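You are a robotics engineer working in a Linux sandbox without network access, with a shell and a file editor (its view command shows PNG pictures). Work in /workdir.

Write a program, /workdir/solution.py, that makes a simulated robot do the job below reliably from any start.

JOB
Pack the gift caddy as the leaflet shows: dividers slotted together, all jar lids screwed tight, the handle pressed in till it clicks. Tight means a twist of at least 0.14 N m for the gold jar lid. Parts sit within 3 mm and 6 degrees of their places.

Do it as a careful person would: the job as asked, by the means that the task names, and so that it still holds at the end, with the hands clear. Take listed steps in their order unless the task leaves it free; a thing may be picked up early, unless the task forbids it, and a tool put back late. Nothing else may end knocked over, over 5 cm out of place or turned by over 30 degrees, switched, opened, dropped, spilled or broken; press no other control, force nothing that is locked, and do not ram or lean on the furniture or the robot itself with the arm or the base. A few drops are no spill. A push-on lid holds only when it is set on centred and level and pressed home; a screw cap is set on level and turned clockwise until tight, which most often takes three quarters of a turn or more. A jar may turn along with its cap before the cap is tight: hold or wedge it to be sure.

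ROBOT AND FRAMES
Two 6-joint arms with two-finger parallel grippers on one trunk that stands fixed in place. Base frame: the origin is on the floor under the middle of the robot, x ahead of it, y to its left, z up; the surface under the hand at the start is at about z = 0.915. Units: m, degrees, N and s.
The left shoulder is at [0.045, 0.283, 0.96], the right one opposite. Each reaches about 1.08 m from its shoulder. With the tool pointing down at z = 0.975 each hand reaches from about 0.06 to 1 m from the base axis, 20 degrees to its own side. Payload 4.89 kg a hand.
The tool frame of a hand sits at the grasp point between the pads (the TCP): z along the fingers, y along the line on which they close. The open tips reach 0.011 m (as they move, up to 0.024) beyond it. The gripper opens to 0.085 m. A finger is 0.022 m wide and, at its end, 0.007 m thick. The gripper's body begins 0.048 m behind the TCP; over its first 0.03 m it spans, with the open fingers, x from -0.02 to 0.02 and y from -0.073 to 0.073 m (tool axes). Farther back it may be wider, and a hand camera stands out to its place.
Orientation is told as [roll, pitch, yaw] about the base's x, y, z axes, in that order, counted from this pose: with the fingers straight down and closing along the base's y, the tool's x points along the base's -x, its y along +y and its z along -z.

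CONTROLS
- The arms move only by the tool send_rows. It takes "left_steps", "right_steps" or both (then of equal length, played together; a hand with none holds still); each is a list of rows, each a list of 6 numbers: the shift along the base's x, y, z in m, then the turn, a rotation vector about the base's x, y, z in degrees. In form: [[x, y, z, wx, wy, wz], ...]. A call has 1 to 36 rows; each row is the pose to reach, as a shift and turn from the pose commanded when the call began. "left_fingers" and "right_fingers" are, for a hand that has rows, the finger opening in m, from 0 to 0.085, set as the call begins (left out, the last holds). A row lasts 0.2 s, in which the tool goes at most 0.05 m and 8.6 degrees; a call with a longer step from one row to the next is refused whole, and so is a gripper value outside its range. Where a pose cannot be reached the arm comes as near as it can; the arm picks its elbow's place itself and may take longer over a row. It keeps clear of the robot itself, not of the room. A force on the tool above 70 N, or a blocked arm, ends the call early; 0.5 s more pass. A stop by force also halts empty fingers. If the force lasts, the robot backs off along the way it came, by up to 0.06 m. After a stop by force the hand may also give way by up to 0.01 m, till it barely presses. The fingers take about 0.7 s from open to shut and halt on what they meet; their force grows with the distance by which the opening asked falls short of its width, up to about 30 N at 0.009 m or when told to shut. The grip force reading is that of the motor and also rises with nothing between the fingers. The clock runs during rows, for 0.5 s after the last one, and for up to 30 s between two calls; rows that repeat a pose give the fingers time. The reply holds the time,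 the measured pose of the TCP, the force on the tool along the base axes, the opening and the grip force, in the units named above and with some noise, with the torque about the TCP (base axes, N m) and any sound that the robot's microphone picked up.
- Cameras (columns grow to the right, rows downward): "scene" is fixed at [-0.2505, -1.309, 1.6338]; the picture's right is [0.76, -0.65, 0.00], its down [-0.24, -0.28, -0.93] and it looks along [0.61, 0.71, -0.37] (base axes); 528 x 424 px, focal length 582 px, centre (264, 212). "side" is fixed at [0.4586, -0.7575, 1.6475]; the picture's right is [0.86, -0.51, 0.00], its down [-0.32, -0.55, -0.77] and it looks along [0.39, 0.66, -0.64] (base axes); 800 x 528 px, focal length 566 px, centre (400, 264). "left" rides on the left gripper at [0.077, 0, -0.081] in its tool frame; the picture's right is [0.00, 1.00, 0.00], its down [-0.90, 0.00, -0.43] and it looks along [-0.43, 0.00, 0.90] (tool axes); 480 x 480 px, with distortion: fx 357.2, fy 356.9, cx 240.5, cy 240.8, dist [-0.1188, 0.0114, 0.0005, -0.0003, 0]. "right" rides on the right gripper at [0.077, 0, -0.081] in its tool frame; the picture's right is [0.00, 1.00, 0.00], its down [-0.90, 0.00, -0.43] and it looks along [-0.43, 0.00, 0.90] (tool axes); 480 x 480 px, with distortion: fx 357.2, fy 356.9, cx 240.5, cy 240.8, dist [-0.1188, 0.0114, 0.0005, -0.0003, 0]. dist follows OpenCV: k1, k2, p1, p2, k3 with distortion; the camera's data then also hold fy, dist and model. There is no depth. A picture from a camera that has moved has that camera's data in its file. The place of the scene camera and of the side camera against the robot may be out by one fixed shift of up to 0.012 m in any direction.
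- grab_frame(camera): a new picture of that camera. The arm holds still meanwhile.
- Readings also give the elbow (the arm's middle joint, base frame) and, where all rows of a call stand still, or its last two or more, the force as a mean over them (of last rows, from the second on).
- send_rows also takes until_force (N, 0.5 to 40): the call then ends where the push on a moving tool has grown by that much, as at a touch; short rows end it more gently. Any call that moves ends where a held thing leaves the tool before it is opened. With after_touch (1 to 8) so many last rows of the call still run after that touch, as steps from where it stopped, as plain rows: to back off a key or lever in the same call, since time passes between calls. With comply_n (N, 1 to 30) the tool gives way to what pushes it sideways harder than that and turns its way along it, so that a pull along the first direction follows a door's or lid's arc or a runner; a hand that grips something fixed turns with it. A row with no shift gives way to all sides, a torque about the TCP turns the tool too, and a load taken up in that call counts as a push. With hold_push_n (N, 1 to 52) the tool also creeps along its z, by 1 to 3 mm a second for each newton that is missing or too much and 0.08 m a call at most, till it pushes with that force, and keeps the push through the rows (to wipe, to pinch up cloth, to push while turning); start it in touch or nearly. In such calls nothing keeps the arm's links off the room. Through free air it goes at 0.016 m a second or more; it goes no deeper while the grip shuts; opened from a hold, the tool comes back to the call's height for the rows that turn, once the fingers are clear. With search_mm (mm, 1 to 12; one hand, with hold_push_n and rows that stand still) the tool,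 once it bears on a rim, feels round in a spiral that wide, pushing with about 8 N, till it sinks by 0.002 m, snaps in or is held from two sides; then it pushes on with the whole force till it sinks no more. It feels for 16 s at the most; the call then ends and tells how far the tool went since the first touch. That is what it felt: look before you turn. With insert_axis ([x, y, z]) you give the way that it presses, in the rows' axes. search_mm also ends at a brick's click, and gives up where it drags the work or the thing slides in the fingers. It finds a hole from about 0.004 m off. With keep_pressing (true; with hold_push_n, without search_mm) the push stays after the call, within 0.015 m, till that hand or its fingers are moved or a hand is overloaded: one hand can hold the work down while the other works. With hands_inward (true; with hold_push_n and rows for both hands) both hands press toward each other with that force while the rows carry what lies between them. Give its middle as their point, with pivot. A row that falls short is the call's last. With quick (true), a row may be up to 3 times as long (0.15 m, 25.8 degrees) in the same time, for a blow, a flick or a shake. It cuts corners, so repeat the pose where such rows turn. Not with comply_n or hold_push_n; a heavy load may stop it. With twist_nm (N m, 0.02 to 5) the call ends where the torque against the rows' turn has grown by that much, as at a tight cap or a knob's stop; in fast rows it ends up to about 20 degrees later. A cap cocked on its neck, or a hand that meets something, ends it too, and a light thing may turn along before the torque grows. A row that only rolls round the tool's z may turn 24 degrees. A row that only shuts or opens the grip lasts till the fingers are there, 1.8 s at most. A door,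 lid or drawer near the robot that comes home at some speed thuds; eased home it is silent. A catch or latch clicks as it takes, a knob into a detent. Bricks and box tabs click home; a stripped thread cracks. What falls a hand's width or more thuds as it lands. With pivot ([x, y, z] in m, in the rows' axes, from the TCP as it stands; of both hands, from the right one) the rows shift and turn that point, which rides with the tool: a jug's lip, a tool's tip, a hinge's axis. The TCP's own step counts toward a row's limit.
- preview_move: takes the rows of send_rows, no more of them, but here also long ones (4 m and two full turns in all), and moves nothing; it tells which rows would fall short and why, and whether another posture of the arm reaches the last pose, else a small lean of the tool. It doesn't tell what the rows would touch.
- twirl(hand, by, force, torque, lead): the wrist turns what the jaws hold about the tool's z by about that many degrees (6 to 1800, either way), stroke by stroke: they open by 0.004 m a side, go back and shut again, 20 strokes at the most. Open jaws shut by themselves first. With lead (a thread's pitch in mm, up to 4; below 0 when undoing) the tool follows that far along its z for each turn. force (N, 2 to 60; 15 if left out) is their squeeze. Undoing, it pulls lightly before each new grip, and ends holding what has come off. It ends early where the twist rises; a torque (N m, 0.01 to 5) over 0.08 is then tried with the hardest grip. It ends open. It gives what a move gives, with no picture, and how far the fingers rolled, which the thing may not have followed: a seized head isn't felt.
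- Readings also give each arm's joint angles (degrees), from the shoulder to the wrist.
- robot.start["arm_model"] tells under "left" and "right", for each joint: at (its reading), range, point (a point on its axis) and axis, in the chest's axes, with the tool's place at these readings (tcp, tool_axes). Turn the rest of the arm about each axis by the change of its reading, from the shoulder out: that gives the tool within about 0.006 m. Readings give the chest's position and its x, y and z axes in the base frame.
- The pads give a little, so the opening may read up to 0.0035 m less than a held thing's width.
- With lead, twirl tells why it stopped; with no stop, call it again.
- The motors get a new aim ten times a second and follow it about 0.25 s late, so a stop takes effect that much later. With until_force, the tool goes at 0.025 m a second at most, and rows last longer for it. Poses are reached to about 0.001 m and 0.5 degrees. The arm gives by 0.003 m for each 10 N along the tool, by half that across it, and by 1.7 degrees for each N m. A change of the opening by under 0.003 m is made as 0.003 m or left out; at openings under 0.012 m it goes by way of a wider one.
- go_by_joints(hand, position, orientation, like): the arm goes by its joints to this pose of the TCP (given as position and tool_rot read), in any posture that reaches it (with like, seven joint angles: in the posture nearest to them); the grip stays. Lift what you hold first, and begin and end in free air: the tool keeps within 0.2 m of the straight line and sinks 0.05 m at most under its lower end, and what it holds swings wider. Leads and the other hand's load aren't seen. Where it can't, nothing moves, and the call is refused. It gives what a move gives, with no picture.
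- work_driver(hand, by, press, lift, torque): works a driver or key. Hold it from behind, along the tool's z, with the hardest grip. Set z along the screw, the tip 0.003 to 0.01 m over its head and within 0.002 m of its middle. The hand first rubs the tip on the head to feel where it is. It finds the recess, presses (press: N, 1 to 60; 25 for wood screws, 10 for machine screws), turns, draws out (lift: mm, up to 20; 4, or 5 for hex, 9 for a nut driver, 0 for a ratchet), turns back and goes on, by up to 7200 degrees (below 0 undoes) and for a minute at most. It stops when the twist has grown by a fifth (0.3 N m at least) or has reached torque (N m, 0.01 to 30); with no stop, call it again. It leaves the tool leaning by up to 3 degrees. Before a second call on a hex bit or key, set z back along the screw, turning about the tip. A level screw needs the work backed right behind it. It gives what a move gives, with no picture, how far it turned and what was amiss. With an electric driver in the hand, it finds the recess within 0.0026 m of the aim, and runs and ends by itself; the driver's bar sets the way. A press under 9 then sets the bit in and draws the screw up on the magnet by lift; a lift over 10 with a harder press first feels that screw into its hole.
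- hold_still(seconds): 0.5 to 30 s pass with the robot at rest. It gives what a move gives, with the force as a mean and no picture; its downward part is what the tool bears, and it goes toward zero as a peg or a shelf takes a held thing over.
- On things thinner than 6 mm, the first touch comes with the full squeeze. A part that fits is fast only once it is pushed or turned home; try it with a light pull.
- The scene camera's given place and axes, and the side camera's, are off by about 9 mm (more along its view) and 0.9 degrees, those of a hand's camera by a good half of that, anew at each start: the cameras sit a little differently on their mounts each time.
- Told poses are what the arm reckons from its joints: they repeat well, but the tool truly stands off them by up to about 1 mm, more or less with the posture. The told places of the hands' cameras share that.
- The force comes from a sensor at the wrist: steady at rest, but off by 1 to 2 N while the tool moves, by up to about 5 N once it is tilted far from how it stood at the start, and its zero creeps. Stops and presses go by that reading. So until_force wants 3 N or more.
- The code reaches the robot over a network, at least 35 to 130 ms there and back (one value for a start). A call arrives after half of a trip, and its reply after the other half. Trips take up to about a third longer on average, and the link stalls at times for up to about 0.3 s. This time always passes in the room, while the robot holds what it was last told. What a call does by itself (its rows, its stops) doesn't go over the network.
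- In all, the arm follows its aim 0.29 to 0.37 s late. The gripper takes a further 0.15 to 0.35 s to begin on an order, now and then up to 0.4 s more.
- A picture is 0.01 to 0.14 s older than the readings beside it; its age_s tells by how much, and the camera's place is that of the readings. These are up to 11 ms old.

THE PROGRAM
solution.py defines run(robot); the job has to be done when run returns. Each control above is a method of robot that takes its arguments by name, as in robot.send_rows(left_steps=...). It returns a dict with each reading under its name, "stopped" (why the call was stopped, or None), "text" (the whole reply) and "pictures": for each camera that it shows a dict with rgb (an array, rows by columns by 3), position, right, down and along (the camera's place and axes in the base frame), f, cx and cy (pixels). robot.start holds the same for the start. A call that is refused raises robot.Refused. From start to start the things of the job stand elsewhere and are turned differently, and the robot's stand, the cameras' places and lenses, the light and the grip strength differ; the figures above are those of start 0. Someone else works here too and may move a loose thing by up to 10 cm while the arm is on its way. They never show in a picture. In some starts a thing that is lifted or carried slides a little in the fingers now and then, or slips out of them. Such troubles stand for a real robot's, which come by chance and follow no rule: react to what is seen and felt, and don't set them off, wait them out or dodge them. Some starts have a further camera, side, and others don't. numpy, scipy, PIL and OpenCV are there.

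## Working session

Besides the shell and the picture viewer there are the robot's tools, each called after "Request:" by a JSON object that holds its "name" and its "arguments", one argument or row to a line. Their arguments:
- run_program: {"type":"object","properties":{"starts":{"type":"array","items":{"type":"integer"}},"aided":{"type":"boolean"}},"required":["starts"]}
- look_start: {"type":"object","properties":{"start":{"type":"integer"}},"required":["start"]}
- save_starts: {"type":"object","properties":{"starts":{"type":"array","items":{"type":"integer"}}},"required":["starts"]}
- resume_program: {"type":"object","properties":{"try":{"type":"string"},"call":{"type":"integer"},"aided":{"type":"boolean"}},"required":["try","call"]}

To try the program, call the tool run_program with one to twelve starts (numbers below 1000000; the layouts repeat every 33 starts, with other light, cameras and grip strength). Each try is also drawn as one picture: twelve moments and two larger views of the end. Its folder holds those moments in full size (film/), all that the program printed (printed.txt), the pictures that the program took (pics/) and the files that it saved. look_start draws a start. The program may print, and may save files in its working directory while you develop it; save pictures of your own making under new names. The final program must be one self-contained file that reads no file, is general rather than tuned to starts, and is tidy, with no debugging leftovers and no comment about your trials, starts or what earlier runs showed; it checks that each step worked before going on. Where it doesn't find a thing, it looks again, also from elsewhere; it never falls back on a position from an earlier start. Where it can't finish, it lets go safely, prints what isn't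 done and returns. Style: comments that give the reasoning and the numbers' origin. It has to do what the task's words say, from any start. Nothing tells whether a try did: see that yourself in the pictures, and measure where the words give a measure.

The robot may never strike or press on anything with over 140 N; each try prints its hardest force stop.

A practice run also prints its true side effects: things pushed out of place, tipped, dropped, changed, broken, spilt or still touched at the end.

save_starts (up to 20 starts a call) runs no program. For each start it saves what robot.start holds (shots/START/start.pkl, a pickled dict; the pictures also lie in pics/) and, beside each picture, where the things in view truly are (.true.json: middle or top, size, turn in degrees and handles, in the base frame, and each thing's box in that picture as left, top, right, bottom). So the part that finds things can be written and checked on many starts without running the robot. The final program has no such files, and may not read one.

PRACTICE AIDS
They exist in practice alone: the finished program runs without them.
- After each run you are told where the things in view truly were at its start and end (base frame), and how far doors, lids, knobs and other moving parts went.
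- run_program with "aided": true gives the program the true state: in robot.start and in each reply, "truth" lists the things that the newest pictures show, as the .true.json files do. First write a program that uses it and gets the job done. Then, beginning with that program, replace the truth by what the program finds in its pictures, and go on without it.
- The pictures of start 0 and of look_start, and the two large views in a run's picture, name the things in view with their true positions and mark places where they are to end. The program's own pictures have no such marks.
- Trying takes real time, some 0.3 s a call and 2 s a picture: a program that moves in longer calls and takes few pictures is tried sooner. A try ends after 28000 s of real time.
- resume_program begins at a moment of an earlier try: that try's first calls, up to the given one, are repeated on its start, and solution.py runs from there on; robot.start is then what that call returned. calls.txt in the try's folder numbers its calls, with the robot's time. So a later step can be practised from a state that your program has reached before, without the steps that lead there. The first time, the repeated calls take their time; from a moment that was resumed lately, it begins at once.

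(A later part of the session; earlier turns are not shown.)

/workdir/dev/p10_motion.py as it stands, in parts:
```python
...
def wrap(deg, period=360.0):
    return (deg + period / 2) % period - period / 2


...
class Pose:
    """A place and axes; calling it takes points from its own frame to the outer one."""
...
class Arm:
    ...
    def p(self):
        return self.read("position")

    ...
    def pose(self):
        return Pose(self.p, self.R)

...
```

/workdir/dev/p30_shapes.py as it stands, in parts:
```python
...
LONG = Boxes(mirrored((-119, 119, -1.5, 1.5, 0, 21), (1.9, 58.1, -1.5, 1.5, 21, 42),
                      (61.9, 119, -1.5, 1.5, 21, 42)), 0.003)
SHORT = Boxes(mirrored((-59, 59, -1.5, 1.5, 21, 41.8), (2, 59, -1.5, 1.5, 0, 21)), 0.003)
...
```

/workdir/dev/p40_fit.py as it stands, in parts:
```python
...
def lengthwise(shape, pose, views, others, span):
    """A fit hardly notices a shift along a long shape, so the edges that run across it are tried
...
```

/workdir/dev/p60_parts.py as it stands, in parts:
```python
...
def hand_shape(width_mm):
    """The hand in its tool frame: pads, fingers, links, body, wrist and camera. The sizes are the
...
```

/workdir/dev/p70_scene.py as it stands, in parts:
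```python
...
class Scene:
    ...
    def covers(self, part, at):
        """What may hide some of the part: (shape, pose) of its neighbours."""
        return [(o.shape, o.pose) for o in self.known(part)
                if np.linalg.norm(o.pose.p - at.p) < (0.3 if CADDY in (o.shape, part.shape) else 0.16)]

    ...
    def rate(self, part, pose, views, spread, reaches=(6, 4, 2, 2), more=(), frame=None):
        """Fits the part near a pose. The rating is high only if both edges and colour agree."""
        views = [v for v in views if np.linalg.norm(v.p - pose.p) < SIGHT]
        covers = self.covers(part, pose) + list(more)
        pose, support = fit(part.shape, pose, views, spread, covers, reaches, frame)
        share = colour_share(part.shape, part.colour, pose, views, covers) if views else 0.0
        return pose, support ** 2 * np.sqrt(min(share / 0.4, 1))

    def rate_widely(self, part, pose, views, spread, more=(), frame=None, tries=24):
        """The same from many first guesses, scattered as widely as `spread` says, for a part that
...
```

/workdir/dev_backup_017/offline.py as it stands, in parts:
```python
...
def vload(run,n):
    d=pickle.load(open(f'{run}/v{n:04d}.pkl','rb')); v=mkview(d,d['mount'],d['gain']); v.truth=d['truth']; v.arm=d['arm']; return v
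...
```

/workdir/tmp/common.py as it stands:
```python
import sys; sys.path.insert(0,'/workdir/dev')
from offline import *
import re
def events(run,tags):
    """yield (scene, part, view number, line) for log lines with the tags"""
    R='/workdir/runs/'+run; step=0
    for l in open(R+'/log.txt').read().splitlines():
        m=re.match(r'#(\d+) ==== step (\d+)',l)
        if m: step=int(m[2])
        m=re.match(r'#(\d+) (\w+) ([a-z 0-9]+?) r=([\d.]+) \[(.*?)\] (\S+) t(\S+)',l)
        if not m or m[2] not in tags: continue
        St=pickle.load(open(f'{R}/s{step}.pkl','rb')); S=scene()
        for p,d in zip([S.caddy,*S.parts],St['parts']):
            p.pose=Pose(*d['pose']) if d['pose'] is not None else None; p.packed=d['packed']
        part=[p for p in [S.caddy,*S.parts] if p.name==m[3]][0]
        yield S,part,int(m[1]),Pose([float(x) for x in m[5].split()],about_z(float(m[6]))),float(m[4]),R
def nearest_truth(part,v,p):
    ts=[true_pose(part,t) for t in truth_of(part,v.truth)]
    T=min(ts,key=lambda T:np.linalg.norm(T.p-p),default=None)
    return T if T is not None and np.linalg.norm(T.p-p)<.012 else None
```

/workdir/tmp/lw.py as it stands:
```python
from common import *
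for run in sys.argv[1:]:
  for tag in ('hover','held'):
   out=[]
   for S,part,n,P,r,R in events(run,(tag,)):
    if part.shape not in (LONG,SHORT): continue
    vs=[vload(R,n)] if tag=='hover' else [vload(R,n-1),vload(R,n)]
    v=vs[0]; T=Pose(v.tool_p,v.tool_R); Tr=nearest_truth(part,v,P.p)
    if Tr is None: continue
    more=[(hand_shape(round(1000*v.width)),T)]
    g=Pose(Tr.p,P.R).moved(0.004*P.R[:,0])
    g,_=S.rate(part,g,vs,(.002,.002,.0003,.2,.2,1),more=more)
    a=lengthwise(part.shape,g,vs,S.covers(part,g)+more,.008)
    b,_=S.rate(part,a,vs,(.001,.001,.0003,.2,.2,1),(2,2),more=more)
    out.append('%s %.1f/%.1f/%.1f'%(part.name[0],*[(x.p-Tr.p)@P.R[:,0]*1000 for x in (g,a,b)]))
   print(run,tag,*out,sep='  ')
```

```bash
cd /workdir/tmp; sed -i "s/for tag in ('hover','held')/for tag in ('held',)/; s/+more,.008)/+more,.04)/" lw.py; python lw.py 018_start1 018_start2 018_start4 018_start5 | cut -c1-220; cat > in.py <<'E'
from common import *
for run in sys.argv[1:]:
   out=[]; seen={}
   for S,part,n,P,r,R in events(run,('packed',)):
    seen[part.name]=seen.get(part.name,0)+1
    if seen[part.name]>2: continue
    v=vload(R,n-1); w=vload(R,n); T=Pose(v.tool_p,v.tool_R); Tr=nearest_truth(part,v,P.p)
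    if Tr is None or Tr.p[2]<.92: continue
    more=[(hand_shape(round(1000*v.width)),T)]
    g=Pose([*(Tr.p[:2]+[.002,-.0015]),(S.caddy.pose@part.seat).p[2]],P.R)
    res=[]
    for vs in ([v],):
        a,q=S.rate_widely(part,g,vs,(.003,.003,.001,.1,.1,3),more,tries=8)
        if part.shape in (LONG,SHORT): a=lengthwise(part.shape,a,vs,S.covers(part,a)+more,.006)
        res.append('%s %.1f r%.2f'%(np.round((a.p-Tr.p)*1000,1),wrap(a.yaw-Tr.yaw,part.period or 1e-9),q))
    c,q=S.rate(S.caddy,S.caddy.pose,[v],(0.002,0.002,0.0008,0.1,0.1,0.5)); Tc=nearest_truth(S.caddy,v,c.p)
    print(run[-1],n,part.name[:9].ljust(9),*res,'| caddy',np.round((c.p-Tc.p)*1000,1) if Tc else None,f'r{q:.2f}')
E
python in.py 018_start1 018_start4 018_start5
```

```text
018_start1  held  l 1.2/0.7/0.4  l 1.4/0.9/0.8  l 0.9/0.4/0.3  s -0.0/-0.5/-0.6  s 0.9/0.4/0.2  s 0.8/-0.7/-0.9  s 1.6/41.6/41.8  s 1.4/0.9/0.6  s 1.6/0.6/0.6
018_start2  held  l 3.7/-0.3/-0.4  l 3.3/-0.7/-0.7  s -0.0/-0.0/-0.2  s -0.8/-1.3/-1.4  s 0.1/-0.4/-0.3  s 2.3/-0.7/-0.7  s 2.7/-0.8/-0.6
018_start4  held  s 0.4/-0.1/0.1  s 0.7/0.2/0.2  s 1.2/-0.3/-0.4
018_start5  held  l 2.0/1.5/1.2  s 0.8/0.3/0.3  s 1.4/0.9/1.0  s 1.3/0.3/0.4
1 143 long divi [-0.9 -6.6  0.1] -0.3 r0.67 | caddy [ 5.7 -1.4  0. ] r0.16
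1 165 short div [ 0.1 -1.3 -0.2] -0.4 r0.80 | caddy [ 0.4 -1.2 -0.3] r0.65
1 186 short div [ 0.4 -1.  -0.4] 0.6 r0.85 | caddy [ 0.2 -1.3  0.2] r0.67
1 207 short div [ 0.2 -0.9  0.2] -0.1 r0.75 | caddy [ 0.  -1.7 -0. ] r0.65
1 289 short div [ 0.6 -1.3  0.2] 0.4 r0.84 | caddy [ 0.2 -1.7 -0.1] r0.67
1 309 cocoa tin [ 0.3 -0.8 -1. ] -0.4 r0.57 | caddy [ 0.1 -1.7 -0. ] r0.68
1 330 tea tin   [-0.1 -1.3 -0.3] -0.2 r0.84 | caddy [-0.4 -2.1  0.1] r0.76
1 354 maple syr [-0.2 -0.7 -0.7] 0.0 r0.51 | caddy [ 0.3 -0.4 -0. ] r0.51
1 375 honey     [ 0. -0. -0.] 0.0 r0.64 | caddy [ 0.5 -0.8 -0.1] r0.59
1 396 strawberr [-0.  -0.3 -0.3] 0.0 r0.34 | caddy [ 0.5 -0.5 -0.1] r0.60
1 417 apricot j [-0.6 -0.2  0.4] 0.0 r0.44 | caddy [ 0.6 -0.2  0. ] r0.70
1 438 blueberry [-0.3 -0.5  0.5] -0.0 r0.37 | caddy [ 0.5 -0.4  0.2] r0.59
1 459 mint jar  [0.2 0.1 0.8] -0.0 r0.43 | caddy [ 1.1 -1.  -0.1] r0.12
1 489 lid 1     [-0.3  0.1 -0.9] 0.0 r0.40 | caddy [ 0.4 -0.2  0. ] r0.35
1 513 lid 1     [ 0.5 -0.3  0.8] 0.0 r0.76 | caddy [ 0.3 -0.3  0.2] r0.52
4 169 short div [ 0.6  0.3 -0.7] -0.4 r0.84 | caddy [0.4 0.5 0.1] r0.65
4 208 short div [0.  0.2 0.1] 0.1 r0.80 | caddy [ 0.5 -0.3  0.4] r0.66
4 229 short div [-0.2  0.2  0.4] 0.2 r0.83 | caddy [-0.2  0.4  0. ] r0.65
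4 250 cocoa tin [-0.3  0.3 -0.8] 0.6 r0.52 | caddy [-0.   0.3  0.1] r0.68
4 271 tea tin   [-0.3  0.3  0. ] -0.1 r0.80 | caddy [-0.3  0.2  0.5] r0.76
4 292 maple syr [ 0.9 -0.4 -0.5] -0.0 r0.74 | caddy [0.4 0.  0.9] r0.57
4 313 honey     [ 0.4 -1.   0.5] -0.0 r0.77 | caddy [-0.  -0.4  0.5] r0.56
4 334 strawberr [-0.3 -0.7  1.3] -0.0 r0.46 | caddy [ 0.4 -0.2  1. ] r0.56
4 354 apricot j [ 0.3 -1.   1.2] -0.0 r0.40 | caddy [0.3 0.1 0.9] r0.67
4 375 blueberry [-0.3 -0.7  0.9] -0.0 r0.44 | caddy [-0.1 -0.1  1.1] r0.69
4 396 mint jar  [ 0.2 -0.8  2.1] 0.0 r0.49 | caddy [-0.1 -0.9  0.8] r0.34
4 834 lid 2     [ 0.6 -0.1 -0.9] -0.0 r0.76 | caddy [ 0.2 -1.   0.9] r0.51
4 860 lid 2     [-0.7  0.   0.8] -0.0 r0.61 | caddy [ 0.1 -0.7  0.9] r0.70
4 1220 lid 3     [ 0.4  0.6 -0.8] -0.0 r0.75 | caddy [ 0.3 -0.7  0.9] r0.41
4 1246 lid 3     [ 0.2 -0.7  1. ] -0.0 r0.84 | caddy [ 0.2 -0.6  0.7] r0.49
4 1679 lid 4     [-0.1 -1.  -0.8] -0.0 r0.68 | caddy [ 0.6 -1.   0.9] r0.42
4 1715 lid 4     [-0.9 -0.5  1. ] -0.0 r0.77 | caddy [-0.3 -1.3  0.9] r0.28
5 86 long divi [1.  4.2 0.2] -0.0 r0.79 | caddy [ 0.9 -1.   0.1] r0.66
5 108 short div [ 1.5 -0.2  0.1] -0.2 r0.83 | caddy [ 1.2  0.6 -0. ] r0.64
5 129 short div [ 1.7 -0.5 -0.1] -0.0 r0.82 | caddy [1.6 0.1 0.2] r0.67
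5 150 short div [ 1.5 -0.5  0.1] 0.1 r0.84 | caddy [ 2.  -0.2 -0. ] r0.64
5 170 cocoa tin [ 1.1 -0.7 -1.6] 0.4 r0.64 | caddy [ 1.9 -0.   0.1] r0.56
5 190 tea tin   [ 0.9 -0.5 -0.1] 0.2 r0.66 | caddy [ 1.5 -0.8  0.1] r0.74
5 211 maple syr [ 1.  -0.  -0.4] -0.0 r0.68 | caddy [ 1.4  0.8 -0.9] r0.60
5 235 honey     [ 0.9  0.7 -1.3] 0.0 r0.72 | caddy [ 2.4  1.  -1.2] r0.56
5 262 strawberr [ 1.   0.6 -0. ] 0.0 r0.42 | caddy [ 1.6  0.8 -1. ] r0.67
5 300 apricot j [ 1.1  0.2 -0.5] -0.0 r0.36 | caddy [ 1.9  0.8 -0.9] r0.69
5 321 blueberry [ 1.  -0.5 -0.1] 0.0 r0.40 | caddy [ 2.1  0.5 -0.7] r0.71
5 342 mint jar  [1.1 0.1 0.3] -0.0 r0.46 | caddy [ 2.5 -0.  -0.9] r0.15
5 366 lid 1     [ 0.9  1.2 -2.3] -0.0 r0.50 | caddy [ 1.7  1.  -0.7] r0.48
5 395 lid 1     [ 1.3  0.5 -0.2] -0.0 r0.67 | caddy [ 1.3  1.1 -0.7] r0.58
```

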